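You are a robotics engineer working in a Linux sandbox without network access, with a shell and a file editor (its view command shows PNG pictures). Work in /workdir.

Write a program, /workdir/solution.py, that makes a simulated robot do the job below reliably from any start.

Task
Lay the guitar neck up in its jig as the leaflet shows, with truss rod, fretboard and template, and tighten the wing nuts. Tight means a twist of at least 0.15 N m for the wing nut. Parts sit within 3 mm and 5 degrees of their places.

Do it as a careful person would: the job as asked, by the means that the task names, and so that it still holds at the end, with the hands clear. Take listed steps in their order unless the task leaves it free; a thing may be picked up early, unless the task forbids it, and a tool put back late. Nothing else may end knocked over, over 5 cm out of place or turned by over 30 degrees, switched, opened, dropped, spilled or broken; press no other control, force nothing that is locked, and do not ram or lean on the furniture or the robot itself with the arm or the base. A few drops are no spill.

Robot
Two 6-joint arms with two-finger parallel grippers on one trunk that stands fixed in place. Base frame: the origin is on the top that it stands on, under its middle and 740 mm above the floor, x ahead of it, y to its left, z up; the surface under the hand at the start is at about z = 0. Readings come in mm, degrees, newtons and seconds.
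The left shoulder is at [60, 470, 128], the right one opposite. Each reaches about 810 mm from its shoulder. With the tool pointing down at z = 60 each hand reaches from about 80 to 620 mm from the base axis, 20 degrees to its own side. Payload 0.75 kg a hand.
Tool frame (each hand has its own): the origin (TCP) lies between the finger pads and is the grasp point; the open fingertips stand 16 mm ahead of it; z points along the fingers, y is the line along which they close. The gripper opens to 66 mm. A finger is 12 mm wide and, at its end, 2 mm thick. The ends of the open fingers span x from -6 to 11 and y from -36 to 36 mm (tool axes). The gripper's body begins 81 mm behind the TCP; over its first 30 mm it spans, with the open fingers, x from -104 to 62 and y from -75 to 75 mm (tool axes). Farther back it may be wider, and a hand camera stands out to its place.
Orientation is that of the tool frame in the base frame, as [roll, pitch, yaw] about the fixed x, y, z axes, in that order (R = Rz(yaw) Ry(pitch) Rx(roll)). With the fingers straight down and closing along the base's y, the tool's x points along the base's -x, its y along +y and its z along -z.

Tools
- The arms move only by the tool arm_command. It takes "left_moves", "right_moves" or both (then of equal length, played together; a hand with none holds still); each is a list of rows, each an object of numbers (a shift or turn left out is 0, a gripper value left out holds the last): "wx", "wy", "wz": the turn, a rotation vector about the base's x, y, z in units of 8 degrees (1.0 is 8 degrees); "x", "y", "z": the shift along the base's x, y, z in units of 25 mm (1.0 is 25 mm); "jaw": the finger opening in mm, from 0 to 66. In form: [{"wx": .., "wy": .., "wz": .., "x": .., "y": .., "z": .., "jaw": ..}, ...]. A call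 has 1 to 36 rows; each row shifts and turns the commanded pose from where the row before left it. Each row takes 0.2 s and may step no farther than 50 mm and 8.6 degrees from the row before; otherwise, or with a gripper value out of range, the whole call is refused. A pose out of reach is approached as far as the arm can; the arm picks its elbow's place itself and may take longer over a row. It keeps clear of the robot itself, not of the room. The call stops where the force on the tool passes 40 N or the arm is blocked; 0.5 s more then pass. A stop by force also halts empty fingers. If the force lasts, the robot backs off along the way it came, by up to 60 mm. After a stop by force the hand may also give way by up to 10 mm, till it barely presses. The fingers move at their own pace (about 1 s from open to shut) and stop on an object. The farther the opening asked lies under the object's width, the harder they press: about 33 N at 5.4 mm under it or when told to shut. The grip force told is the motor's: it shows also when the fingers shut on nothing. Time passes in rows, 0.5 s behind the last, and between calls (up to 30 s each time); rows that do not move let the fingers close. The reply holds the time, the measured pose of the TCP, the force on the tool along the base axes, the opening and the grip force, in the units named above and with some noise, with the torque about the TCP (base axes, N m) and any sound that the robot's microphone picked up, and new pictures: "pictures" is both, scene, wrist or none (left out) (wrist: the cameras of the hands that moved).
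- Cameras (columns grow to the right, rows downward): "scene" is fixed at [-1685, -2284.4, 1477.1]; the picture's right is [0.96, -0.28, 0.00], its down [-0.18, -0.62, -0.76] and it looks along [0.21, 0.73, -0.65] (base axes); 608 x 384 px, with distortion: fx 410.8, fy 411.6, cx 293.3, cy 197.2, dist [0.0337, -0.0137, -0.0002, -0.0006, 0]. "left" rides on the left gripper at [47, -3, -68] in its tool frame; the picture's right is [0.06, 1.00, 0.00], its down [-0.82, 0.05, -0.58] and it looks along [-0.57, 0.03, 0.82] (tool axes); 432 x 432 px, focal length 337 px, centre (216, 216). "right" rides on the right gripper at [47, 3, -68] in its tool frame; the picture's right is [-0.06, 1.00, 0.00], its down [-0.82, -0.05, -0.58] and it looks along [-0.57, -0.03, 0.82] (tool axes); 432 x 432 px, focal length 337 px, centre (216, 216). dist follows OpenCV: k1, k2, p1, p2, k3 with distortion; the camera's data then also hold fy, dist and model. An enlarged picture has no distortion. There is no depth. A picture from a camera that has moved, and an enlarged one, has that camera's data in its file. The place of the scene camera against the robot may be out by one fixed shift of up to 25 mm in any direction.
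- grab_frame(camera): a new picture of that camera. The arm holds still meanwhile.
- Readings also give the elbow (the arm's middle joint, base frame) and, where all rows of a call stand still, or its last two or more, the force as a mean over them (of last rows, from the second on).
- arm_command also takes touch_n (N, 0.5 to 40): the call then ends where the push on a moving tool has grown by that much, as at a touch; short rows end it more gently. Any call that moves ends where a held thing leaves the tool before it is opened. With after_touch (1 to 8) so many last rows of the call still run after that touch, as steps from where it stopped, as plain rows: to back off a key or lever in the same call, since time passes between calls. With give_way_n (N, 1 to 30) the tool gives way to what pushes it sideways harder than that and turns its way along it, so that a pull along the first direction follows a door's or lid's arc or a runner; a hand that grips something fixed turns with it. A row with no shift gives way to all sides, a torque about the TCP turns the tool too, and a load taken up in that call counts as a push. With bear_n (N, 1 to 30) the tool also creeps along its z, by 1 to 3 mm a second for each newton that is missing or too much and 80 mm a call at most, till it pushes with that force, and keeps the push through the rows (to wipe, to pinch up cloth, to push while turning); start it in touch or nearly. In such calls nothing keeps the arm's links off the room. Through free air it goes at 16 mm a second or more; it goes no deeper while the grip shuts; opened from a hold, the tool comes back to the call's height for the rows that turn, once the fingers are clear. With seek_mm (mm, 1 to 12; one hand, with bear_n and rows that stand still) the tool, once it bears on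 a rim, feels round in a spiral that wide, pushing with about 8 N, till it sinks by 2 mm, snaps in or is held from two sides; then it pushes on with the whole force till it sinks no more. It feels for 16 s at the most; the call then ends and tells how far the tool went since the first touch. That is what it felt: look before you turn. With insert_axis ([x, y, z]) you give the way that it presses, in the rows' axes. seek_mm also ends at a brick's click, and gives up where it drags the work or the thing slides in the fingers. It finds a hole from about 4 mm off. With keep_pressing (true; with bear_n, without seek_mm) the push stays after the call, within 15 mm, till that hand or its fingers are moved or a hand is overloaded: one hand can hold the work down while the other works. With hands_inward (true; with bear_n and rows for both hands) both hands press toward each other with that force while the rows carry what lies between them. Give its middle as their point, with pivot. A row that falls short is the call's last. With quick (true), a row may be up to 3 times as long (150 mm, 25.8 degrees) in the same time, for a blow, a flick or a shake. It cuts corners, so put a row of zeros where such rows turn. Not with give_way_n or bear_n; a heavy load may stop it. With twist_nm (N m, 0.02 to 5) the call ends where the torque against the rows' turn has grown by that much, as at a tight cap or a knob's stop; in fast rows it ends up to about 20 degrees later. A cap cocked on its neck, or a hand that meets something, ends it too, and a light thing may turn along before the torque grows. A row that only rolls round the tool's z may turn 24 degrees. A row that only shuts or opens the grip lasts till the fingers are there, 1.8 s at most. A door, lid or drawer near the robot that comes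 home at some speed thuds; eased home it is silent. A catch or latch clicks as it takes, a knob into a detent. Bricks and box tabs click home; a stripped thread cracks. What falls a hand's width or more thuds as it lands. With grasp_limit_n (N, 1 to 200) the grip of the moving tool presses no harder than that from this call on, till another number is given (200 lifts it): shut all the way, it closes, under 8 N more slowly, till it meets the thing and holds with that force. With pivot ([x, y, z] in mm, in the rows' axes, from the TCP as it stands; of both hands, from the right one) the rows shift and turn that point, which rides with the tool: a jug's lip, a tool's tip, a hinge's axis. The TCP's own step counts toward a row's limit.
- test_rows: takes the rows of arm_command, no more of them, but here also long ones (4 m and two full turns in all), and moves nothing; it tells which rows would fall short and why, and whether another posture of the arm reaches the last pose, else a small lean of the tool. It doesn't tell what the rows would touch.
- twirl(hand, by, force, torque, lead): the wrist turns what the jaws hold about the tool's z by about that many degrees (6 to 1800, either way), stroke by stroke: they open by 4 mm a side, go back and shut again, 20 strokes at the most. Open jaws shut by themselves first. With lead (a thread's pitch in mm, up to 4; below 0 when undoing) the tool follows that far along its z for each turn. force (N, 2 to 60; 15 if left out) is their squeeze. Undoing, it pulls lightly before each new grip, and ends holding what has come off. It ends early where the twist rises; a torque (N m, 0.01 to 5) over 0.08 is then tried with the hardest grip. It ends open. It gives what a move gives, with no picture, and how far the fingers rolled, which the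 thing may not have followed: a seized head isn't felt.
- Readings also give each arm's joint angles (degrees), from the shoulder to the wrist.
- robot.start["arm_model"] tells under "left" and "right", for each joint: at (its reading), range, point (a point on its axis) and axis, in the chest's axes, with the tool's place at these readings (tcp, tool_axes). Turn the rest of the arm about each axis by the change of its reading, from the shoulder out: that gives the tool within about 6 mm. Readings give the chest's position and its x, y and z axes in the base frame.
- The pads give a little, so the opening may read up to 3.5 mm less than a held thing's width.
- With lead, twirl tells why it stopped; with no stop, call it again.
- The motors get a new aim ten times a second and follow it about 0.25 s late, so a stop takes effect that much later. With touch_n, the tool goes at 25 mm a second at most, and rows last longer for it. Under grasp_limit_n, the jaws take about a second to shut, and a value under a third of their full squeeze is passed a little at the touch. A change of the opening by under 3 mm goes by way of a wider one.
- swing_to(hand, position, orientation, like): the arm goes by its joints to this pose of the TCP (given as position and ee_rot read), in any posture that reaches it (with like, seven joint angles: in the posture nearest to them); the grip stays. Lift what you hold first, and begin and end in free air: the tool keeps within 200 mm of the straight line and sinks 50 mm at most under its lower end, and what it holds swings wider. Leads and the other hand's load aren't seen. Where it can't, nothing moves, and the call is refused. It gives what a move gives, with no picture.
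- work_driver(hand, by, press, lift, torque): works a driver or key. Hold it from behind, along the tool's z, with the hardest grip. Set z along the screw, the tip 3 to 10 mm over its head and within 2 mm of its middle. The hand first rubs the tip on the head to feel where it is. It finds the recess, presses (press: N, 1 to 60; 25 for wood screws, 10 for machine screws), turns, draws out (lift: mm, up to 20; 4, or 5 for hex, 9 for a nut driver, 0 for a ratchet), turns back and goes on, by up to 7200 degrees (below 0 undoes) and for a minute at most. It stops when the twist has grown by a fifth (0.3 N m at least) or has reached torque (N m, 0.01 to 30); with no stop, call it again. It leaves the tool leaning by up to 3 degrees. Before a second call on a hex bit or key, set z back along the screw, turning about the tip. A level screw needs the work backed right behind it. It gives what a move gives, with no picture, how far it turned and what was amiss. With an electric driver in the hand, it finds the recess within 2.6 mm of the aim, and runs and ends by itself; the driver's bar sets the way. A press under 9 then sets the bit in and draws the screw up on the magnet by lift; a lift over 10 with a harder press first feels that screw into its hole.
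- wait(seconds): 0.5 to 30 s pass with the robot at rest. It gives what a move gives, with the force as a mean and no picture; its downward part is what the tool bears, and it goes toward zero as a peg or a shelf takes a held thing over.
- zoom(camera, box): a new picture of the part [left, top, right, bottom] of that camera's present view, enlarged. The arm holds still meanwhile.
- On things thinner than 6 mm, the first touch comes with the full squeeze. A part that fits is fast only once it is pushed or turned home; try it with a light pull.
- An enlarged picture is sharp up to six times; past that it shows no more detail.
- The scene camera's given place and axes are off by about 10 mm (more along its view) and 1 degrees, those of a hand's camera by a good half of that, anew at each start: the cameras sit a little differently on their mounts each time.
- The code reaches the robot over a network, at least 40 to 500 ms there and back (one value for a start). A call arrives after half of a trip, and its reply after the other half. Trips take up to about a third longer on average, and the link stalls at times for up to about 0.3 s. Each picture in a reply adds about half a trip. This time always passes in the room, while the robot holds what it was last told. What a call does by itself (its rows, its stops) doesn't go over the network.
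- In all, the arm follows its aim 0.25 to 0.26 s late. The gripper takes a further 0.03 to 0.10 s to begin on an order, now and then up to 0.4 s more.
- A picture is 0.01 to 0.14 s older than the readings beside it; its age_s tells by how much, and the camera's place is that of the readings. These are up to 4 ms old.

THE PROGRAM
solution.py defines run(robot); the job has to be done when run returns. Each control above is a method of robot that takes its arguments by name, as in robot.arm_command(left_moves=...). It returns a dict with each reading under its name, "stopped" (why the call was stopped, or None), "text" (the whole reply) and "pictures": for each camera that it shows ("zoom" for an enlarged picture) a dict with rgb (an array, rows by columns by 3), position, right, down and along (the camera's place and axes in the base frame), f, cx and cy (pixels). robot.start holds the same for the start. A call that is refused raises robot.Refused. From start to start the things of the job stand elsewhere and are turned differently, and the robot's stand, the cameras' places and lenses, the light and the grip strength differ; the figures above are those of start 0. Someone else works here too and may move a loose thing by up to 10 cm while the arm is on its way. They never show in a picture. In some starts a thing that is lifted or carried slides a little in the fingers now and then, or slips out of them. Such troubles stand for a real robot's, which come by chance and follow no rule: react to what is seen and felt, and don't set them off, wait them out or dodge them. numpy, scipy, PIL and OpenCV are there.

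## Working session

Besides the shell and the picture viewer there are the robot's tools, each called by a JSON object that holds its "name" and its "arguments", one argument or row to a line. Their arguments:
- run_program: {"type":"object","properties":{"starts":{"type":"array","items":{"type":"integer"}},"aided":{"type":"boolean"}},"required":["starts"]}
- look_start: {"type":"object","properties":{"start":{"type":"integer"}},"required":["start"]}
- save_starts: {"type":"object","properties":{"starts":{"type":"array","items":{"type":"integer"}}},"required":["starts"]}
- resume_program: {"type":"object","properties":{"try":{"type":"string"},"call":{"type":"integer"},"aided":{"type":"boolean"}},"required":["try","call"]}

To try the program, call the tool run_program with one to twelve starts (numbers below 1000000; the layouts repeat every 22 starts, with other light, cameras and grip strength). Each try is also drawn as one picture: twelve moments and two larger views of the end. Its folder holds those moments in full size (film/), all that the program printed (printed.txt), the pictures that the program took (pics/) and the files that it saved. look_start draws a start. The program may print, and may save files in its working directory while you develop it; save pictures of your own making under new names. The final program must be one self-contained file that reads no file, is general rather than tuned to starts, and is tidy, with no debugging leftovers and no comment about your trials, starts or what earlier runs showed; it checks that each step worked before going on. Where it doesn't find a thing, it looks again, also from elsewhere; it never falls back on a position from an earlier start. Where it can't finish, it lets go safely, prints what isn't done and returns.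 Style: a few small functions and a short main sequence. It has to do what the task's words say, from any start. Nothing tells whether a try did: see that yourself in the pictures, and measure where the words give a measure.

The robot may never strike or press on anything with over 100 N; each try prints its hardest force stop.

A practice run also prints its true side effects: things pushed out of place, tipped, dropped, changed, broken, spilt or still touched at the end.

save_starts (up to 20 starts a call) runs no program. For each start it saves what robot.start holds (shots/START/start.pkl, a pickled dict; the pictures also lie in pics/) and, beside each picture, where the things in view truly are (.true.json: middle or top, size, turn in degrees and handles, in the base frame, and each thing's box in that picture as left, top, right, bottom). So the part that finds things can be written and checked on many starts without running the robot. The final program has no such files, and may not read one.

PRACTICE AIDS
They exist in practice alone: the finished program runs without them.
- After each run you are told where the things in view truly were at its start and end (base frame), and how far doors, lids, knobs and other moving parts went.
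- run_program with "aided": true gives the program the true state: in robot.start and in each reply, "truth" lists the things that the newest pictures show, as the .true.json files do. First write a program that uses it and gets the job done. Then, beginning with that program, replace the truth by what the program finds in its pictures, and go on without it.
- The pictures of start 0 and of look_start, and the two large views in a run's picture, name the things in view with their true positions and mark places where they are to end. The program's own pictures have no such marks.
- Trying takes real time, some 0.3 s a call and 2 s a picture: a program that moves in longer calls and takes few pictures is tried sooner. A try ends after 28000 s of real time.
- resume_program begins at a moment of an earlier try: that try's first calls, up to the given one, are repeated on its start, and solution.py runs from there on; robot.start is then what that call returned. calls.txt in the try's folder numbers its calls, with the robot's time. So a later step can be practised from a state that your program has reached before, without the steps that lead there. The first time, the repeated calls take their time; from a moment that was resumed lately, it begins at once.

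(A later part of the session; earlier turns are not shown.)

```bash
cd /workdir && cat dev/dbg.py dev/x4.py dev/fake.py dev/sv.py ed.py lk.py; cat dev/lib.py; ls; ls dev
```

```text
# ================================================================ development only
import pickle, time, traceback, os, sys
np.set_printoptions(precision=2, suppress=True, linewidth=200)
cv2.setNumThreads(1)
LOG = dict(n=0, t=0, pics=0)
def say(*a): print(f"[{LOG['n']} {LOG['t']:.0f}s]", *a, flush=True)
def deg(d): return np.r_[d[:3], np.degrees(d[3:])]
def short(T): return f'({T[0,3]:.1f},{T[1,3]:.1f},{T[2,3]:.1f} yaw {yaw_of(T):.2f} tilt {tilt_of(T):.2f})'
class Spy:
    def __init__(s, robot): s.robot, s.start, s.Refused = robot, robot.start, robot.Refused; s.last = robot.start
    def __getattr__(s, name):
        def call(**k):
            try: r = getattr(s.robot, name)(**k)
            except s.robot.Refused as e: LOG['n'] += 1; say('REFUSED', name, str(e)[:200]); raise
            LOG['n'] += 1; LOG['t'] = r.get('time', LOG['t'])
            if 'left_position' in r: s.last = r
            if r.get('truth'): LOG['truth'] = r['truth']
            extra = [l for l in r.get('text', '').split('\n') if l and not l.startswith(('time', 'left_', 'right_', 'left joints', 'right joints', 'chest', 'truth'))] if name not in ('grab_frame', 'zoom') else []
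            if r.get('stopped') or extra: say('NOTE', name, r.get('stopped'), ' / '.join(extra)[:300])
            return r
        return call
def overlay(w, pic, z=1., text=''):
    im = cv2.resize(pic.rgb, None, fx=z, fy=z, interpolation=cv2.INTER_CUBIC)
    for n in w.parts() + [pic.hand]:
        sh = pic.fingers if n in SIDE else SHAPES[kind_of(n)]
        px, nm, sl, col, dk = visible_edges(pic, sh, w.relative(n, (pic.hand, 'camera'))[0], [] if n in SIDE else w.solids(pic, n))
        if not len(px): continue
        m, o, _ = find_edges(pic, px, nm, col, dk, 3); ok = ((m > .15) & (abs(o) < 1.5)).any(1)
        for u, g in zip(px, ok): cv2.circle(im, tuple(np.int32(u * z * 8 - 4)), 6, (0, 255, 0) if g else (255, 0, 255), -1, cv2.LINE_AA, 3)
    im = np.ascontiguousarray(im[::-1, ::-1]); cv2.putText(im, text, (3, 12), 0, .42, (255, 255, 0), 1); return im
def wrap(owner, name, after):
    old = owner[name] if isinstance(owner, dict) else getattr(owner, name)
    def new(*a, **k):
        r = old(*a, **k); after(r, *a, **k); return r
    if isinstance(owner, dict): owner[name] = new
    else: setattr(owner, name, new)
def _develop(p, arm, data): p.rgb = data['rgb']; p.raw = (data, arm.opening, arm.bench); p.fresh = True
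wrap(Arm, 'develop', _develop)
NAMES = dict(neck='routed neck', rod='truss rod', board='drilled', template='peghead', bar='clamp bar', block='pin block', pin='locating', nut='wing nut')
def true_of(arm, part):
    c = arm.world[part][:3, 3]; ts = [t for t in LOG.get('truth') or [] if t['name'].startswith(NAMES[kind_of(part)])]
    if not ts: return ''
    t = min(ts, key=lambda t: norm(np.array(t['centre']) - c)); return f"TRUE {part} {t['centre']} yaw {t['yaw']} tilt {t['tilt']} z {t['foot_top_z']} est {short(arm.world[part])}"
def _see(w, picture, parts=None):
    if not getattr(picture, 'fresh', False): return _old_see(w, picture, parts)
    snap = w.snapshot(); r = _old_see(w, picture, parts); tag = f"{LOG['n']:04d}"
    os.makedirs('looks', exist_ok=True)
    if parts is None: pickle.dump((snap, picture.raw, picture.hand, picture.joints), open(f"looks/{tag}.pkl", 'wb'))
    cv2.imwrite(f"looks/{tag}.jpg", overlay(w, picture, 1.25, f"{LOG['n']} {picture.hand}")[..., ::-1])
    held = [f'{n} in hand moved {deg(twist_to(w.value[n], snap[0][n]))}' for n in w.parts() if w.parent[n] in SIDE]
    say('look' if parts is None else 'relook', picture.hand, ' '.join(f'{n}:{v:.2f}' for n, v in r.items() if v is not None), *held)
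    return r
_old_see = World.see; World.see = _see
def _unfresh(old):
    def new(world, pictures, *a):
        for p in pictures: p.fresh = False
        if len(pictures) == 1: os.makedirs('looks', exist_ok=True); pickle.dump((world.snapshot(), pictures[0].raw, pictures[0].hand, pictures[0].joints), open(f"looks/{LOG['n']:04d}.pkl", 'wb')); cv2.imwrite(f"looks/{LOG['n']:04d}.jpg", pictures[0].rgb[::-1, ::-1, ::-1])
        return old(world, pictures, *a)
    return new
locate = _unfresh(locate)
wrap(Arm, 'inspect', lambda r, arm, part, *a, **k: LOG.get('truth') and say('   ', true_of(arm, part)))
def _settle(r, arm, T, *a, **k): say('settle', arm.hand, deg(twist_to(T, arm.tool)), 'lag', arm.lag)
wrap(Arm, 'settle', _settle)
def state(arm):
    l = arm.robot.last; h = arm.hand
    return f"tool {arm.tool[:3,3]} give {deg(twist_to(arm.chain.forward(arm.world.joints[h] - arm.lag)[0], arm.chain.forward(arm.aim)[0]))} F {l[h+'_wrist_force']} M {l[h+'_moment']} w {arm.opening}"
wrap(Arm, 'lower', lambda r, arm, d, **k: say(f'lower {d:.1f}', state(arm)))
wrap(Arm, 'set_jaw', lambda r, arm, o: say(f'jaw {o}', state(arm)))
G = globals()
wrap(Arm, 'seek', lambda r, arm, *a: say('SOUGHT', state(arm)))
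wrap(G, 'close_in', lambda r, w, way, part: say('close in', r, deg(twist_to(inv(way.arm.tool) @ w[part], inv(way.leaning)))))
wrap(G, 'search', lambda r, *a: say('search', ' '.join(f'{s:.2f}:{T[0,3]:.0f},{T[1,3]:.0f},{yaw_of(T):.0f}' for s, T in r[:6])))
wrap(G, 'survey', lambda r, *a: pickle.dump([(p.raw, p.hand, p.joints) for p in r] + [a[0][0].robot.start], open(f"survey_{LOG['n']}.pkl", 'wb')))
wrap(G, 'locate', lambda r, w, p, parts, *a: say('locate', *[f'{n} {short(w[n])}' for n in parts if n not in r], 'MISSING' * bool(r), *r))
wrap(G, 'plan', lambda r, w, arms, part, *a, **k: say('plan', part, short(w[part]), r and (r.arm.hand, r.hold.width, short(r.leaning @ DOWN), short(r.target))))
wrap(G, 'take', lambda r, w, arms, way, part: say('TAKE', part, r))
wrap(G, 'insert', lambda r, w, arm, part, seat: say('INSERT', part, r, deg(twist_to(w.relative(part, seat.base)[0], seat.pose))))
wrap(Arm, 'lift', lambda r, arm, d, **k: say(f'lift {d:.1f}', state(arm)))
_assume = World.assume
def assume(w, name, to, T, dev):
    if to not in SIDE: say('found at', name, deg(twist_to(w.relative(name, to)[0], T)))
    _assume(w, name, to, T, dev)
World.assume = assume
wrap(G, 'is_seated', lambda r, w, arm, part, seat: say('SEATED', part, r, deg(twist_to(w.value[part], seat.pose))))
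wrap(G, 'fit_in', lambda r, w, arms, part, seat: checkpoint(w, arms, part))
wrap(G, 'move_to', lambda r, w, arms, part, places: checkpoint(w, arms, 'SET DOWN ' + part + short(w[part])))
wrap(STEPS, 'finding the parts', lambda r, w, arms: checkpoint(w, arms, 'survey'))
wrap(G, 'recover', lambda r, w, arms, arm, part: say('RECOVERED', part))
def rstate(arm): return state(arm) + f' roll {arm.roll:.1f}'
wrap(G, 'sweep', lambda r, *a: say('sweep', f'{r[0]:.2f}', r[1], r[2]))
wrap(G, 'turn_nut', lambda r, w, arm, nut, torque, **k: say('TURN', nut, torque, r, f'z {w.value[nut][2,3] - NUT_DOWN:.1f}', rstate(arm)))
wrap(G, 'sits_on_stud', lambda r, w, arm, nut: say('ON STUD', nut, r, f'z {w.value[nut][2,3] - NUT_DOWN:.1f}', true_of(arm, BARS[int(np.argmin([norm(w[b][:3,3] - w[nut][:3,3]) for b in BARS]))]) if LOG.get('truth') else ''))
wrap(G, 'start_nut', lambda r, w, arms, nut, seat: checkpoint(w, arms, 'started ' + nut))
wrap(G, 'tighten', lambda r, w, arms, arm, nut: checkpoint(w, arms, 'TIGHT ' + nut))
wrap(G, 'preview', lambda r, w, arms, seat: say('neck at', deg(twist_to(w.value['neck'], NECK_SEAT.pose))))
def _see_nut(r, w, picture, nut, doubt):
    c = apply(w.relative(nut, (picture.hand, 'camera'))[0], (0, 0, 10)); u = picture.project(c); z = 400 / (60 * picture.f / c[2])
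    im = cv2.warpAffine(picture.rgb, np.array([[z, 0, 200 - z * (u[0] - .5) - .5], [0, z, 200 - z * (u[1] - .5) - .5]]), (400, 400), flags=cv2.INTER_CUBIC)
    for v in visible_edges(picture, SHAPES['nut'], w.relative(nut, (picture.hand, 'camera'))[0], w.solids(picture, nut))[0]: cv2.circle(im, tuple(np.int32(((v - u) * z + 199.5) * 8)), 8, (0, 255, 0) if r else (255, 0, 255), -1, cv2.LINE_AA, 3)
    im = np.ascontiguousarray(im[::-1, ::-1]); cv2.putText(im, f"{LOG['n']} {nut}", (3, 12), 0, .42, (255, 255, 0), 1)
    os.makedirs('nuts', exist_ok=True); cv2.imwrite(f"nuts/{LOG['n']:04d}.jpg", im[..., ::-1]); say('   nut', r, w.parent[nut], short(w.value[nut] if w.parent[nut] not in SIDE else DOWN @ w.value[nut]))
wrap(World, 'see_nut', _see_nut)
def checkpoint(world, arms, tag):
    pickle.dump((world.snapshot(), arms[0].robot.start, [{k: v for k, v in a.__dict__.items() if k not in ('robot', 'world', 'chain', 'hold')} for a in arms], dict(LOG), arms[0].world.homes), open(f"cp_{LOG['n']}.pkl", 'wb'))
    say('CHECKPOINT', tag, f'cpu {time.process_time():.0f}')
def begin(robot, resume=None):
    robot = Spy(robot)
    if resume: snap, robot.start, states, log, homes = pickle.load(open(resume, 'rb')); LOG.update(log)
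    pickle.dump([robot.start], open('start.pkl', 'wb'))
    chains = {hand: Chain(robot.start, hand) for hand in SIDE}
    world = World(chains, {hand: chains[hand].home for hand in SIDE}); arms = [Arm(robot, world, hand) for hand in SIDE]
    if resume:
        world.restore(snap); world.homes = {k: v if isinstance(v, list) else [v] for k, v in homes.items()}
        for a, s in zip(arms, states): a.__dict__.update(s)
    return world, arms
def run(robot):
    world, arms = begin(robot)
    try:
        for name, step in STEPS.items(): step(world, arms)
        say('ALL DONE')
    except Exception: traceback.print_exc()
    clear_hands(world, arms)
# dry run against a crude stand-in robot, only to catch coding errors before a real try
import runpy,pickle,sys,os,numpy as np
os.makedirs('/tmp/fake',exist_ok=True);os.chdir('/tmp/fake')
S=runpy.run_path('/workdir/solution.py');G=S['run'].__globals__;globals().update({k:v for k,v in G.items() if not k.startswith('__')})
class Refused(Exception): pass
class Fake:
    Refused=Refused
    def __init__(s):
        s.start=pickle.load(open('/workdir/shots/0/start.pkl','rb'));s.ch={h:Chain(s.start,h) for h in SIDE};s.q={h:s.ch[h].home.copy() for h in SIDE};s.w={h:66 for h in SIDE};s.t=0;s.width=6
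    def reply(s):
        r=dict(stopped=None,text='',time=s.t,pictures={})
        for h in SIDE:
            T=s.ch[h].forward(s.q[h])[0];r.update({h+'_position':T[:3,3],h+'_ee_rot':Rotation.from_matrix(T[:3,:3]).as_euler('xyz',degrees=True),h+'_joint angles':np.insert(s.q[h],2,0),h+'_width':s.w[h],h+'_wrist_force':[0,0,0],h+'_moment':[0,0,0]})
        return r
    def arm_command(s,**k):
        for h in SIDE:
            rows=k.get(h+'_moves',[]);assert len(rows)<=36
            for r in rows:
                d=np.array([r.get(a,0) for a in('x','y','z','wx','wy','wz')])*np.r_[[25]*3,[np.radians(8)]*3];m=3 if k.get('quick') else 1
                assert norm(d[:3])<50*m and np.degrees(norm(d[3:]))<8.6*m,d
                s.q[h],miss=s.ch[h].inverse(moved(s.ch[h].forward(s.q[h])[0],d),s.q[h]);s.t+=.2
                if miss>1 or abs(s.q[h][5])>175: print('FAKE miss',miss,s.q[h])
                if 'jaw' in r: s.w[h]=max(r['jaw'],s.width);s.t+=.5
        s.t+=.8;r=s.reply()
        if 'twist_nm' in k:
            s.n=getattr(s,'n',0)+1
            if s.n>41 and (s.n%2 or k['twist_nm']>.25): r['stopped']='the torque grew'
        return r
    def test_rows(s,**k): assert len(list(k.values())[0])<=36;return dict(text='ok')
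    def twirl(s,**k): return s.reply()
    def swing_to(s,hand,position,orientation,like): s.q[hand]=np.array(like)[JOINTS];s.t+=2;return s.reply()
    def grab_frame(s,camera,key=None):
        C=s.ch[camera].forward(s.q[camera])[0]@given_mount(camera);p=dict(s.start['pictures'][camera]);p.update(position=C[:3,3],right=C[:3,0],down=C[:3,1],along=C[:3,2]);s.t+=1;return dict(pictures={key or camera:p},text='')
    def zoom(s,camera,box): assert min(box)>=0 and max(box)<=432;return s.grab_frame(camera,'zoom')
R=Fake()
L={'0':dict(jig=(368,165,-90),neck=(237,136,-89),board=(536,351,-90),rod=(473,351,-90),template=(486,-149,-90),block=(378,-266,-69),bar0=(626,-204,58),bar1=(515,47,-86),nut0=(348,555,33),nut1=(402,608,105),nut2=(190,330,0),nut3=(75,620,40)),
'1':dict(jig=(368,-35,-90),neck=(145,-12,89),board=(536,150,-90),rod=(473,150,-90),template=(560,-380,-69),block=(233,-484,-100),bar0=(658,-300,155),bar1=(260,-146,178),nut0=(608,231,64),nut1=(185,500,105),nut2=(301,410,0),nut3=(75,620,40))}[sys.argv[1]]
def locate(w,p,parts,*a,**k):
    for part in parts:
        if part not in w.parts(): x,y,a=L[part.replace(' ','')];w.put(part,flat(x,y,LIES_AT.get(part,0),a),spread(1,1))
    return []
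G['locate']=locate;World.see_nut=lambda *a:True;World.see=lambda s,p,parts=None:{n:1. for n in s.parts()};World.match=lambda *a:1.;G['overlay']=lambda *a:np.zeros((4,4,3),np.uint8)
_t=G['take']
def take(w,a,way,part): R.width=way.hold.width;return _t(w,a,way,part)
G['take']=take
if len(sys.argv)>2: G['which']=lambda r:int(sys.argv[2])
S['run'](R)
exec(open('/workdir/dev/lib.py').read())
def load(path):
    d=pickle.load(open(path,'rb'));st=d[-1];ch={h:Chain(st,h) for h in SIDE}
    w=World(ch,{h:ch[h].home.copy() for h in SIDE});P=[]
    for (data,op,bench),h,q in d[:-1]:
        p=Picture(data,h,q,op,bench);p.rgb=data['rgb'];P.append(p)
    return w,P
def look(run,n):
    snap,(data,op,bench),h,q=pickle.load(open(f'/workdir/runs/{run}/looks/{n:04d}.pkl','rb'))
    st=pickle.load(open(sorted(glob.glob(f'/workdir/runs/{run}/survey_*.pkl')+glob.glob(f'/workdir/runs/{run}/start.pkl'))[0],'rb'))[-1];ch={g:Chain(st,g) for g in SIDE}
    w=World(ch,{g:ch[g].home.copy() for g in SIDE});w.restore(snap);p=Picture(data,h,q,op,bench);p.rgb=data['rgb'];w.follow(h,q)
    return w,p
def crop(w,p,part,mm=22,out=400,at=(0,0,13)):
    c=apply(w.relative(part,(p.hand,'camera'))[0],at);u=p.project(c);r=mm*p.f/c[2];z=out/2/r
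    M=np.array([[z,0,out/2-z*(u[0]-.5)-.5],[0,z,out/2-z*(u[1]-.5)-.5]]);im=cv2.warpAffine(p.rgb,M,(out,out),flags=cv2.INTER_CUBIC)
    for n in w.parts():
        px,nm,sl,col,dk=visible_edges(p,SHAPES[kind_of(n)],w.relative(n,(p.hand,'camera'))[0],w.solids(p,n))
        if not len(px): continue
        m,o,_=find_edges(p,px,nm,col,dk,3);ok=((m>.15)&(abs(o)<1.5)).any(1)
        for v,g in zip(px,ok): cv2.circle(im,tuple(np.int32(((v-u)*z+out/2-.5)*8)),10,(0,255,0) if g else (255,0,255),-1,cv2.LINE_AA,3)
    return np.ascontiguousarray(im[::-1,::-1])
def sub(path,old,new,count=1):
    p='/workdir/'+path;s=open(p).read();assert old in s,(path,old[:60]);open(p,'w').write(s.replace(old,new) if count==0 else s.replace(old,new,count))
def block(path,start,end,new):
    p='/workdir/'+path;s=open(p).read();i=s.index(start);j=len(s) if end is None else s.index(end,i+1);open(p,'w').write(s[:i]+new+s[j:])
import sys,cv2,glob,numpy as np
# lk.py run first last [columns] [size]
run=sys.argv[1];fs=sorted(glob.glob(f'/workdir/runs/{run}/*.jpg' if '/' in run else f'/workdir/runs/{run}/looks/*.jpg'))
if ',' in sys.argv[2]: want=set(map(int,sys.argv[2].strip(',').split(',')));fs=[f for f in fs if int(f[-8:-4]) in want];a=sys.argv[3:]
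else: fs=[f for f in fs if int(sys.argv[2])<=int(f[-8:-4])<=int(sys.argv[3])];a=sys.argv[4:]
c=int(a[0]) if a else 4;z=int(a[1]) if len(a)>1 else 480
ims=[cv2.resize(cv2.imread(f),(z,z),interpolation=cv2.INTER_AREA) for f in fs]
while len(ims)%c: ims.append(ims[0]*0)
cv2.imwrite('/workdir/pics/a.png',np.vstack([np.hstack(ims[i:i+c]) for i in range(0,len(ims),c)]))
import glob,pickle,time,json,sys
for _f in sorted(glob.glob('/workdir/src/[a-y]_*.py')): exec(compile(open(_f).read(),_f,'exec'))
np.set_printoptions(precision=2,suppress=True,linewidth=200)
def save(name,im): cv2.imwrite('/workdir/pics/'+name,np.ascontiguousarray(im[...,::-1]))
def tile(ims,c):
    ims=list(ims)
    while len(ims)%c: ims.append(np.zeros_like(ims[0]))
    return np.vstack([np.hstack(ims[i:i+c]) for i in range(0,len(ims),c)])
def cam_pose(p): return pose(p['position'],Rotation.from_matrix(np.array([p['right'],p['down'],p['along']]).T).as_matrix())
def old(run):
    log=pickle.load(open(f'/workdir/runs/{run}/log.pkl','rb'));ch={h:Chain(log[0][2],h) for h in SIDE};raw=[]
    for i,(n,k,r) in enumerate(log):
        if 'left_position' in r: last=r
        for c,p in (r.get('pictures') or {}).items():
            h=k.get('camera') if c=='zoom' else c
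            if h!='scene': raw.append((p,h,last,c=='zoom',i))
    bench={h:bench_colour([p['rgb'] for p,g,_,z,_ in raw if g==h and not z]) for h in SIDE};P=[]
    for p,h,r,z,i in raw:
        q=ch[h].inverse(cam_pose(p)@inv(given_mount(h)),np.array(r[h+'_joint angles'])[JOINTS])[0]
        pic=Picture(p,h,q,r[h+'_width'],bench[h]);pic.rgb=p['rgb'];pic.zoom=z;pic.i=i;P.append(pic)
    return World(ch,{h:ch[h].home.copy() for h in SIDE}),P
def overlay(w,pic,z=1.,text='',parts=None):
    im=cv2.resize(pic.rgb,None,fx=z,fy=z,interpolation=cv2.INTER_CUBIC)
    for n in (parts or w.parts())+[pic.hand]:
        sh=pic.fingers if n in SIDE else SHAPES[kind_of(n)]
        px,nm,sl,col,dk=visible_edges(pic,sh,w.relative(n,(pic.hand,'camera'))[0],[] if n in SIDE else w.solids(pic,n))
        if not len(px): continue
        m,o,_=find_edges(pic,px,nm,col,dk,3);ok=((m>.15)&(abs(o)<1.5)).any(1)
        for u,g in zip(px,ok): cv2.circle(im,tuple(np.int32(u*z*8-4)),6,(0,255,0) if g else (255,0,255),-1,cv2.LINE_AA,3)
    im=np.ascontiguousarray(im[::-1,::-1]);cv2.putText(im,text,(3,12),0,.42,(255,255,0),1);return im
def truth(s):
    out={}
    for f in glob.glob(f'/workdir/shots/{s}/pics/*.true.json'):
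        d=json.load(open(f))
        for t in (d if isinstance(d,list) else d['things']): out[(t['name'],tuple(t['centre']))]=t
    return out
__pycache__
build.sh
dev
ed.py
lk.py
mont.py
ov.py
pics
runs
shots
solution.py
src
src_bak_013
src_bak_014
src_bak_017
src_bak_018
start0
tab.py
align.py
ba.pkl
ba.py
base.py
cams.pkl
cl0.pkl
cl22.pkl
cl44.pkl
cl66.pkl
data.py
dbg.py
e1.py
e2.py
e3.py
e4.py
e5.py
e6.py
e7.py
fake.py
lib.py
obs.pkl
plot.py
probe.pkl
probe2.pkl
shapes0.py
starts.py
sv.py
sv0.pkl
sv1.pkl
sv10.pkl
sv2.pkl
sv3.pkl
sv4.pkl
sv5.pkl
sv6.pkl
sv7.pkl
sv8.pkl
sv9.pkl
t1.py
t10.py
t2.py
t3.py
t4.py
t5.py
t6.py
t7.py
t8.py
t9.py
tpl.npy
u1.py
u2.py
u3.py
u4.py
u5.py
u6.py
v1.py
v2.py
v3.py
v4.py
v5.py
vis.py
w1.py
w2.py
w3.py
w4.py
w5.py
x1.py
x2.py
x3.py
x4.py
x5.py
x6.py
y1.py
y2.py
y3.py
y4.py
z1.py
z2.py
z3.py
z4.py
z5.py
z6.py
z7.py
z8.py
```

```bash
cd /workdir && ls runs | tr '\n' ' '; echo; grep -l "left the tool" runs/*/printed.txt; grep -h "left the tool" runs/*/printed.txt | cut -c1-250; ls runs/019_start8 | head -30; grep -c TAKE runs/*/printed.txt | grep -v ":0"
```

```text
002_start1 004_start0 005_start0 005_start1 005_start10 005_start2 005_start3 005_start4 005_start5 005_start6 005_start7 005_start8 005_start9 006_start0 006_start22 006_start44 006_start66 007_start2 008_start2 008_start5 009_start2 009_start5 010_start2 011_start2 011_start5 012_start0 012_start2 012_start4 012_start8 013_start0 013_start1 013_start12 013_start2 014_start2 015_start3 015_start5 015_start7 015_start9 016_start3 016_start5 016_start7 016_start9 017_start3 018_start19 018_start2 018_start3 018_start8 019_start0 019_start19 019_start3 019_start8 
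runs/013_start0/printed.txt
runs/015_start7/printed.txt
runs/019_start8/printed.txt
[180 317s] NOTE arm_command stopped in row 4 (left hand): the held thing left the tool; the commanded pose is now the measured one stopped in row 4 (left hand): the held thing left the tool; the commanded pose is now the measured one
[48 106s] NOTE arm_command stopped in row 6 (left hand): the held thing left the tool; the commanded pose is now the measured one stopped in row 6 (left hand): the held thing left the tool; the commanded pose is now the measured one
[510 953s] NOTE arm_command stopped in row 5 (left hand): the held thing left the tool; the commanded pose is now the measured one stopped in row 5 (left hand): the held thing left the tool; the commanded pose is now the measured one
[511 954s] NOTE arm_command stopped in row 1 (left hand): the held thing left the tool; the commanded pose is now the measured one stopped in row 1 (left hand): the held thing left the tool; the commanded pose is now the measured one
calls.txt
cp_104.pkl
cp_127.pkl
cp_155.pkl
cp_181.pkl
cp_200.pkl
cp_233.pkl
cp_261.pkl
cp_283.pkl
cp_315.pkl
cp_348.pkl
cp_409.pkl
cp_44.pkl
cp_472.pkl
cp_492.pkl
cp_75.pkl
film
film.png
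looks
nuts
pics
printed.txt
solution.py
start.pkl
survey_22.pkl
survey_44.pkl
survey_549.pkl
survey_576.pkl
survey_598.pkl
runs/012_start0/printed.txt:4
runs/012_start2/printed.txt:4
runs/012_start8/printed.txt:4
runs/013_start0/printed.txt:7
runs/013_start1/printed.txt:9
runs/013_start12/printed.txt:8
runs/013_start2/printed.txt:12
runs/014_start2/printed.txt:10
runs/015_start3/printed.txt:3
runs/015_start5/printed.txt:3
runs/015_start7/printed.txt:3
runs/015_start9/printed.txt:3
runs/018_start19/printed.txt:5
runs/018_start2/printed.txt:3
runs/018_start3/printed.txt:14
runs/018_start8/printed.txt:3
runs/019_start0/printed.txt:19
runs/019_start19/printed.txt:1
runs/019_start3/printed.txt:18
runs/019_start8/printed.txt:15
```

```bash
cd /workdir && grep -E "CHECKPOINT|TAKE|INSERT|SEATED|RECOV|plan " runs/019_start3/printed.txt | cut -c1-190 | head -120
```

```text
[22 34s] CHECKPOINT survey cpu 21
[22 34s] plan neck (171.2,-31.9,0.0 yaw -95.05 tilt 0.01) ('left', 51.3, '(27.0,0.0,19.5 yaw 0.00 tilt 0.00)', '(365.5,61.6,17.8 yaw -89.86 tilt 0.02)')
[34 75s] TAKE neck True
[47 98s] INSERT neck True [-0.19 -0.22  0.86 -0.13  0.04 -0.  ]
[52 106s] SEATED neck True [0.14 0.02 0.05 0.05 0.   0.05]
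[52 106s] CHECKPOINT neck cpu 28
[52 106s] plan rod (471.1,229.3,12.0 yaw -92.59 tilt 0.00) ('left', 5.8, '(1.0,0.0,21.0 yaw 0.00 tilt 0.00)', '(364.9,155.4,29.9 yaw -89.83 tilt 0.06)')
[63 126s] TAKE rod True
[77 150s] INSERT rod True [-0.3   0.12  4.89 -0.04  0.16  0.  ]
[86 162s] SEATED rod False [0.01 0.42 4.89 0.56 1.04 0.01]
[86 162s] plan rod (364.8,156.1,35.0 yaw -89.75 tilt 1.23) ('left', 5.8, '(1.0,0.0,21.0 yaw 0.00 tilt 0.00)', '(364.4,156.1,30.1 yaw -89.77 tilt 0.11)')
[96 181s] TAKE rod True
[108 200s] INSERT rod True [ 0.26 -0.26  4.72 -0.03 -0.18  0.22]
[117 212s] SEATED rod False [0.01 0.55 4.98 0.58 1.01 0.02]
[117 212s] plan rod (365.3,156.3,35.3 yaw -89.81 tilt 1.23) ('left', 5.8, '(1.0,0.0,21.0 yaw 0.00 tilt 0.00)', '(364.8,156.3,30.3 yaw -89.84 tilt 0.09)')
[129 234s] TAKE rod True
[143 257s] INSERT rod True [ 0.46 -0.62  5.53  0.24  0.1  -0.1 ]
[148 264s] SEATED rod True [-0.   -0.46 -0.04  0.01 -0.    0.  ]
[148 264s] CHECKPOINT rod cpu 47
[148 264s] plan pin 0 (339.1,-358.3,8.9 yaw -86.75 tilt 0.02) None
[148 264s] plan block (317.1,-359.6,-0.0 yaw -86.75 tilt 0.00) ('right', 32, '(0.0,1.0,20.5 yaw 90.00 tilt 0.00)', '(200.0,0.0,0.0 yaw 0.00 tilt 0.00)')
[158 284s] TAKE block True
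[168 300s] CHECKPOINT SET DOWN block(199.9,-1.7,-0.0 yaw 0.28 tilt 0.00) cpu 52
[168 300s] plan pin 0 (199.8,20.5,9.0 yaw 0.28 tilt 0.18) ('left', 6, '(1.0,0.0,33.5 yaw 0.00 tilt 0.00)', '(379.4,365.3,29.5 yaw -89.83 tilt 0.05)')
[179 321s] TAKE pin 0 True
[191 341s] INSERT pin 0 True [ 1.2  -0.23 -2.2   0.14 -0.14  0.  ]
[196 348s] SEATED pin 0 True [-0.24 -1.6  -0.2   0.07 -0.   -0.  ]
[196 348s] CHECKPOINT pin 0 cpu 57
[196 348s] plan pin 1 (200.0,-25.0,9.1 yaw 0.38 tilt 0.10) ('right', 6, '(1.0,0.0,33.5 yaw 0.00 tilt 0.00)', '(350.2,-20.0,29.5 yaw 150.08 tilt 0.09)')
[208 371s] TAKE pin 1 True
[218 388s] INSERT pin 1 True [-1.27 -0.84 -0.61 -0.37  0.16  0.08]
[223 395s] SEATED pin 1 True [ 1.48 -0.8  -0.15  0.04  0.   -0.  ]
[223 395s] CHECKPOINT pin 1 cpu 63
[223 395s] plan block (199.8,-2.8,-0.2 yaw 0.41 tilt 0.01) ('right', 32, '(0.0,1.0,20.5 yaw 90.00 tilt 0.00)', '(318.6,-358.9,-0.1 yaw -86.73 tilt 0.00)')
[235 418s] TAKE block True
[245 435s] CHECKPOINT SET DOWN block(320.3,-358.6,-0.1 yaw -87.01 tilt 0.00) cpu 67
[245 435s] plan board (533.3,226.4,11.9 yaw -92.62 tilt 0.01) ('left', 49.5, '(1.0,0.0,17.3 yaw 0.00 tilt 0.00)', '(364.2,155.7,39.9 yaw -89.94 tilt 0.05)')
[257 457s] TAKE board True
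[273 484s] INSERT board True [ 0.61 -0.42  0.84 -0.17  0.12  0.13]
[278 491s] SEATED board True [ 1.01  0.01 -0.11 -0.05 -0.   -0.02]
[278 491s] CHECKPOINT board cpu 72
[281 495s] plan template (552.6,-280.4,12.0 yaw -75.63 tilt 0.01) ('right', 54, '(-1.0,1.4,17.3 yaw -176.00 tilt 0.00)', '(365.0,-167.2,34.2 yaw -89.95 tilt 0.07)')
[292 515s] TAKE template True
[305 537s] INSERT template True [ 0.14 -0.51  0.07  0.06 -0.04 -0.28]
[310 545s] SEATED template True [ 0.63 -0.32 -0.08 -0.03  0.01 -0.09]
[310 545s] CHECKPOINT template cpu 77
[310 545s] plan bar 0 (511.8,-124.6,-0.1 yaw 78.16 tilt 0.00) None
[310 545s] plan bar 1 (507.0,-54.4,-0.2 yaw 87.09 tilt 0.01) ('left', 24, '(3.4,7.2,22.9 yaw -90.00 tilt 32.10)', '(364.6,270.2,45.8 yaw 90.10 tilt 0.05)')
[310 545s] plan bar 1 (507.0,-54.4,-0.2 yaw 87.09 tilt 0.01) ('left', 24, '(3.4,7.2,22.9 yaw -90.00 tilt 32.10)', '(364.6,270.2,45.8 yaw 90.10 tilt 0.05)')
[320 564s] TAKE bar 1 True
[334 587s] INSERT bar 1 True [ 0.84  0.3   0.08  0.19 -0.06 -0.06]
[339 594s] SEATED bar 1 True [ 0.39 -0.05 -0.03  0.06  0.01  0.13]
[339 594s] CHECKPOINT bar 1 cpu 82
[339 594s] plan bar 0 (511.8,-124.8,-0.1 yaw 78.19 tilt 0.00) ('right', 24, '(0.0,7.4,20.8 yaw -90.00 tilt 30.00)', '(365.0,70.1,45.9 yaw 90.10 tilt 0.05)')
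[339 594s] plan bar 0 (511.8,-124.8,-0.1 yaw 78.19 tilt 0.00) ('right', 24, '(0.0,7.4,20.8 yaw -90.00 tilt 30.00)', '(365.0,70.1,45.9 yaw 90.10 tilt 0.05)')
[350 615s] TAKE bar 0 True
[364 642s] INSERT bar 0 True [ 0.73  0.25  2.65  0.37  0.76 -0.37]
[369 649s] SEATED bar 0 True [ 0.66 -0.73 -0.14 -0.12 -0.   -0.1 ]
[369 649s] CHECKPOINT bar 0 cpu 87
[369 649s] plan nut 0 (458.0,550.5,0.0 yaw 139.29 tilt 0.00) ('left', 14.2, '(-1.0,0.0,16.5 yaw 180.00 tilt 0.00)', '(410.6,270.3,68.2 yaw -89.90 tilt 0.05)')
[369 649s] plan nut 1 (278.0,445.5,0.0 yaw 20.89 tilt 0.00) ('left', 14.2, '(1.0,0.0,16.5 yaw 0.00 tilt 0.00)', '(410.6,270.3,68.2 yaw 90.10 tilt 0.05)')
[369 649s] plan nut 2 (174.5,489.0,0.0 yaw -88.39 tilt 0.00) None
[369 649s] plan nut 3 (50.0,351.0,0.0 yaw 153.21 tilt 0.00) None
[369 649s] plan nut 1 (278.0,445.5,0.0 yaw 20.89 tilt 0.00) ('left', 14.2, '(1.0,0.0,16.5 yaw 0.00 tilt 0.00)', '(410.6,270.3,68.2 yaw 90.10 tilt 0.05)')
[372 654s] plan nut 1 (278.5,446.4,0.0 yaw 4.89 tilt 0.00) ('left', 14.2, '(1.0,0.0,16.5 yaw 0.00 tilt 0.00)', '(410.6,270.3,68.2 yaw 90.10 tilt 0.05)')
[383 674s] TAKE nut 1 True
[393 689s] INSERT nut 1 True [ 0.48  0.13  0.47  0.14 -0.27  0.04]
[427 784s] CHECKPOINT started nut 1 cpu 95
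[427 784s] plan nut 0 (458.0,550.5,0.0 yaw 139.29 tilt 0.00) ('left', 14.2, '(-1.0,0.0,16.5 yaw 180.00 tilt 0.00)', '(318.5,270.2,68.2 yaw -89.89 tilt 0.05)')
[427 784s] plan nut 2 (174.5,489.0,0.0 yaw -88.39 tilt 0.00) None
[427 784s] plan nut 3 (50.0,351.0,0.0 yaw 153.21 tilt 0.00) None
[427 784s] plan nut 0 (458.0,550.5,0.0 yaw 139.29 tilt 0.00) ('left', 14.2, '(-1.0,0.0,16.5 yaw 180.00 tilt 0.00)', '(318.5,270.2,68.2 yaw -89.89 tilt 0.05)')
[438 803s] TAKE nut 0 True
[452 828s] INSERT nut 0 True [ 0.78  0.22  0.65  0.08 -0.1   0.11]
[485 920s] CHECKPOINT started nut 0 cpu 102
[485 920s] plan nut 2 (174.5,489.0,0.0 yaw -88.39 tilt 0.00) None
[485 920s] plan nut 3 (50.0,351.0,0.0 yaw 153.21 tilt 0.00) None
[485 920s] plan nut 3 (50.0,351.0,0.0 yaw 153.21 tilt 0.00) None
[485 920s] plan nut 3 (50.0,351.0,0.0 yaw 153.21 tilt 0.00) ('left', 34, '(-1.9,8.9,25.8 yaw 102.00 tilt 30.00)', '(200.0,0.0,0.0 yaw 90.00 tilt 0.00)')
[496 939s] TAKE nut 3 True
[506 955s] CHECKPOINT SET DOWN nut 3(198.1,2.6,-0.0 yaw 90.19 tilt 0.00) cpu 106
[506 955s] plan nut 3 (198.1,2.6,-0.0 yaw 90.19 tilt 0.00) ('left', 14.2, '(-1.0,0.0,16.5 yaw 180.00 tilt 0.00)', '(410.9,70.3,68.3 yaw -89.89 tilt 0.06)')
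[518 976s] TAKE nut 3 True
[531 998s] INSERT nut 3 True [-0.17  0.5   1.24 -0.12 -0.09  0.39]
[553 1054s] CHECKPOINT started nut 3 cpu 112
[553 1054s] plan nut 2 (174.5,489.0,0.0 yaw -88.39 tilt 0.00) None
[553 1054s] plan nut 2 (174.5,489.0,0.0 yaw -88.39 tilt 0.00) None
[553 1054s] plan nut 2 (174.5,489.0,0.0 yaw -88.39 tilt 0.00) ('left', 34, '(0.0,9.1,25.8 yaw 90.00 tilt 30.00)', '(200.0,0.0,0.0 yaw 90.00 tilt 0.00)')
[564 1075s] TAKE nut 2 True
[574 1091s] CHECKPOINT SET DOWN nut 2(202.8,1.9,0.0 yaw 90.05 tilt 0.00) cpu 116
[574 1091s] plan nut 2 (202.8,1.9,0.0 yaw 90.05 tilt 0.00) ('left', 14.2, '(-1.0,0.0,16.5 yaw 180.00 tilt 0.00)', '(318.9,70.2,68.3 yaw -119.88 tilt 0.06)')
[585 1111s] TAKE nut 2 True
[597 1131s] INSERT nut 2 True [ 0.32 -0.27  0.6  -0.1   0.04 -0.09]
[630 1220s] CHECKPOINT started nut 2 cpu 122
[658 1283s] CHECKPOINT TIGHT nut 2 cpu 126
[696 1363s] CHECKPOINT TIGHT nut 3 cpu 131
[723 1421s] CHECKPOINT TIGHT nut 0 cpu 135
[745 1472s] CHECKPOINT TIGHT nut 1 cpu 138
```

```bash
cd /workdir && grep -B6 -A8 "left the tool" runs/013_start0/printed.txt | cut -c1-200; echo ------; grep -B6 -A8 "left the tool" runs/015_start7/printed.txt | cut -c1-200; echo -----; grep -B8 -A14 "left the tool" runs/019_start8/printed.txt | cut -c1-200
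```

```text
[176 310s] roll -180 {'quick': True} tool [408.64 390.09  78.71] give [ 1.21 19.25 -3.73  1.78  0.34  0.24] F [-1.7, 11.0, 1.5] M [0.05, -0.01, -0.32] w 44.3 roll 98.8 aim 100.2
[177 312s] jaw 0 tool [406.75 390.61  76.95] give [-0.67 19.75 -5.55  1.88  0.76  1.53] F [-1.1, 10.6, -0.4] M [0.09, 0.1, -0.05] w 2.2
[178 313s] NOTE arm_command stopped in row 3 (left hand): the torque grew by the amount asked; the commanded pose is now the measured one stopped in row 3 (left hand): the torque grew by the amount as
[178 313s] roll 180 {'quick': True, 'twist_nm': 0.25} tool [416.63 392.38  77.28] give [0. 0. 0. 0. 0. 0.] F [4.6, 0.2, -0.2] M [0.02, 0.19, 0.16] w 2.1 roll 62.6 aim 62.9
[179 313s] look left jig:0.12 rod:1.00 board:1.00 bar 0:0.10 nut 3:0.15 nut 3 in hand moved [ 0. -0. -0. -0. -0. -0.]
[179 313s]     TRUE nut 3 [414.0, 370.0, 74.0] yaw 79.0 tilt 0 z [65.0, 83.0] est (418.1,392.3,59.5 yaw 54.68 tilt 4.82)
[180 317s] NOTE arm_command stopped in row 4 (left hand): the held thing left the tool; the commanded pose is now the measured one stopped in row 4 (left hand): the held thing left the tool; the comma
[180 317s] roll 30 {'twist_nm': 0.25} tool [417.49 392.57  77.02] give [0. 0. 0. 0. 0. 0.] F [-2.2, 1.0, -0.6] M [0.0, -0.04, -0.08] w 0.0 roll 34.7 aim 35.0
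[181 317s] look left jig:0.16 neck:1.00 rod:1.00 board:0.52 bar 0:0.05 nut 3:0.36 nut 3 in hand moved [ 0.01  0.   -0.01 -0.01  0.06  0.  ]
[181 317s]     TRUE nut 3 [414.0, 370.0, 74.0] yaw 104.0 tilt 0 z [65.0, 83.0] est (418.3,392.7,60.0 yaw 26.79 tilt 5.21)
[182 320s] roll 30 {'twist_nm': 0.5} tool [417.66 392.15  77.39] give [ 0.38 -0.44  0.2  -0.33  0.03  0.62] F [-0.7, -0.1, -0.7] M [0.05, -0.06, 0.1] w 0.0 roll 5.1 aim 5.0
[183 320s] look left jig:0.24 rod:0.32 board:1.00 bar 0:0.07 nut 3:0.09 nut 3 in hand moved [ 0.  0.  0.  0. -0.  0.]
[183 320s]     TRUE nut 3 [414.0, 370.0, 74.0] yaw 118.0 tilt 0 z [65.0, 83.0] est (418.6,392.2,59.7 yaw -2.84 tilt 5.69)
[184 323s] jaw 44 tool [418.62 406.24  77.22] give [ 1.44 13.47  0.38  0.71  0.31  1.19] F [-2.8, 7.8, 3.4] M [-0.17, 0.04, -0.13] w 43.4
[185 323s] look left jig:0.05 rod:1.00 board:0.63 bar 0:0.08 nut 3:0.00 nut 3 in hand moved [ 0.  0.  0.  0. -0.  0.]
------
[40 92s]     TRUE nut 0 [413.0, 271.0, 86.0] yaw -90.0 tilt 2 z [77.0, 96.0] est (419.7,272.1,77.9 yaw 90.04 tilt 1.43)
[45 102s] settle left [-0.47 -0.05  0.5  -0.03 -0.04  0.21] lag [-0.35  0.26  0.25 -0.12 -0.1  -0.6 ]
[46 103s] lower 6.0 tool [419.54 273.73  87.7 ] give [-0.83 -0.9  -0.55  0.01  0.13 -0.11] F [-0.2, 0.0, 1.5] M [0.07, 0.06, -0.11] w 13.4
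[46 103s] TOUCH 0 0 [ 0.83 -0.64  2.68 -0.14  0.04 -0.19] give -0.6
[47 104s] lower 3.0 tool [419.97 273.35  85.5 ] give [-0.41 -1.31  0.25 -0.09  0.03 -0.1 ] F [1.6, 0.4, 3.8] M [0.03, 0.13, -0.06] w 13.4
[47 104s] RESULT nut 0 direct 0 0 IN [ 0.83 -0.64  2.68 -0.14  0.04 -0.19] [ 1.23 -0.19  0.49 -0.04 -0.06 -0.18] tool [419.97 273.35  85.5 ] give [-0.41 -1.31  0.25 -0.09  0.03 -0.1 ] F [1.6, 0.4, 3.8
[48 106s] NOTE arm_command stopped in row 6 (left hand): the held thing left the tool; the commanded pose is now the measured one stopped in row 6 (left hand): the held thing left the tool; the comman
[48 106s] lift 28.0 tool [422.19 271.86 113.04] give [0. 0. 0. 0. 0. 0.] F [3.4, -2.0, 1.5] M [0.08, 0.09, 0.0] w 0.0
[48 106s] LOST
[48 106s] LOST
[48 106s] LOST
[49 108s] lift 45.0 tool [423.53 272.29 161.77] give [ -3.01  -0.34 -11.     0.91   1.38  -0.43] F [0.2, -0.3, -3.5] M [-0.05, -0.07, -0.07] w 0.0
[51 112s] plan neck (221.6,147.5,-0.0 yaw -92.49 tilt 0.00) ('left', '(25.0,0.0,19.5 yaw 0.00 tilt 0.00)', '(375.2,65.1,17.9 yaw -89.75 tilt 0.01)')
[54 116s] look left jig:0.13 neck:0.93 block:1.00 nut 0:0.11 nut 0 in hand moved [-0.01 -0.    0.    0.    0.    0.  ]
[54 116s]     TRUE neck [215.0, 145.0, 13.0] yaw -93.0 tilt 0 z [0.0, 26.0] est (222.3,146.8,-0.0 yaw -92.56 tilt 0.01)
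-----
[503 940s] close in True [ 0.28 -0.3   0.55  0.01  0.13 -3.82]
[504 943s] jaw 0 tool [215.97  -1.74  16.79] give [-0.02 -1.03  3.86 -0.22 -0.01  0.08] F [-0.8, 4.8, 6.9] M [0.01, 0.09, -0.06] w 13.2
[505 945s] lift 45.0 tool [215.65  -2.32  60.51] give [ -5.03   4.14 -17.6    2.18   1.05   0.07] F [1.5, -0.3, -3.1] M [-0.04, -0.05, 0.06] w 13.2
[505 945s] TAKE nut 3 True
[509 950s] look left jig:1.00 neck:0.71 board:0.25 nut 3 in hand moved [-0.  0.  0.  0.  0. -0.]
[509 950s] sweep 0.56 [ 0 -1] 0
[509 950s]    nut True left (-1.5,-0.0,-17.2 yaw 2.55 tilt 0.04)
[509 950s]     TRUE nut 3 [212.0, -2.0, 50.0] yaw 180.0 tilt 0 z [41.0, 59.0] est (214.8,-0.2,41.0 yaw 0.16 tilt 0.23)
[510 953s] NOTE arm_command stopped in row 5 (left hand): the held thing left the tool; the commanded pose is now the measured one stopped in row 5 (left hand): the held thing left the tool; the comma
[510 953s] settle left [ 0.46 -0.69 -0.93  0.16 -0.18 -0.22] lag [-0.2   0.5   0.04 -0.22  0.18 -0.34]
[511 954s] NOTE arm_command stopped in row 1 (left hand): the held thing left the tool; the commanded pose is now the measured one stopped in row 1 (left hand): the held thing left the tool; the comma
[511 954s] lower 11.9 tool [215.9    0.64  26.09] give [0. 0. 0. 0. 0. 0.] F [-0.2, 0.9, -0.3] M [0.02, -0.03, -0.03] w 0.0
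[512 955s] jaw 28 tool [215.8    0.54  26.09] give [-0.1 -0.1  0.  -0.1  0.   0. ] F [-0.3, 1.2, -0.7] M [-0.01, -0.06, 0.01] w 27.9
[513 957s] lift 45.0 tool [218.89  -2.64  76.18] give [ -1.58   1.29 -11.15   1.54   0.49   0.07] F [0.6, -1.4, -2.7] M [-0.06, 0.01, 0.03] w 27.9
[515 959s] look left jig:1.00
[515 959s] sweep 0.10 [-42  20] -8
[515 959s]    nut False None (214.4,0.6,0.0 yaw 0.22 tilt 0.00)
[515 959s]     TRUE nut 3 [229.0, -27.0, 6.0] yaw -178.0 tilt 120 z [-4.0, 17.0] est (214.4,0.6,0.0 yaw 0.22 tilt 0.00)
[517 962s] search 0.92:232,-19,160 0.41:308,29,-116 0.39:308,6,-61 0.37:308,-99,111 0.35:307,50,111 0.35:307,107,-116
[517 962s] locate nut 3 (231.9,-19.4,0.0 yaw 160.18 tilt 0.00) 
[517 962s] RECOVERED nut 3
[517 962s] plan nut 3 (231.9,-19.4,0.0 yaw 160.18 tilt 0.00) ('right', 14.2, '(1.0,0.0,16.5 yaw 0.00 tilt 0.00)', '(215.0,0.0,0.0 yaw 0.00 tilt 0.00)')
[520 973s] look right 
[520 973s] sweep 0.18 [ -5 -25] -4
[520 973s]    nut False None (231.9,-19.4,0.0 yaw 160.18 tilt 0.00)
```

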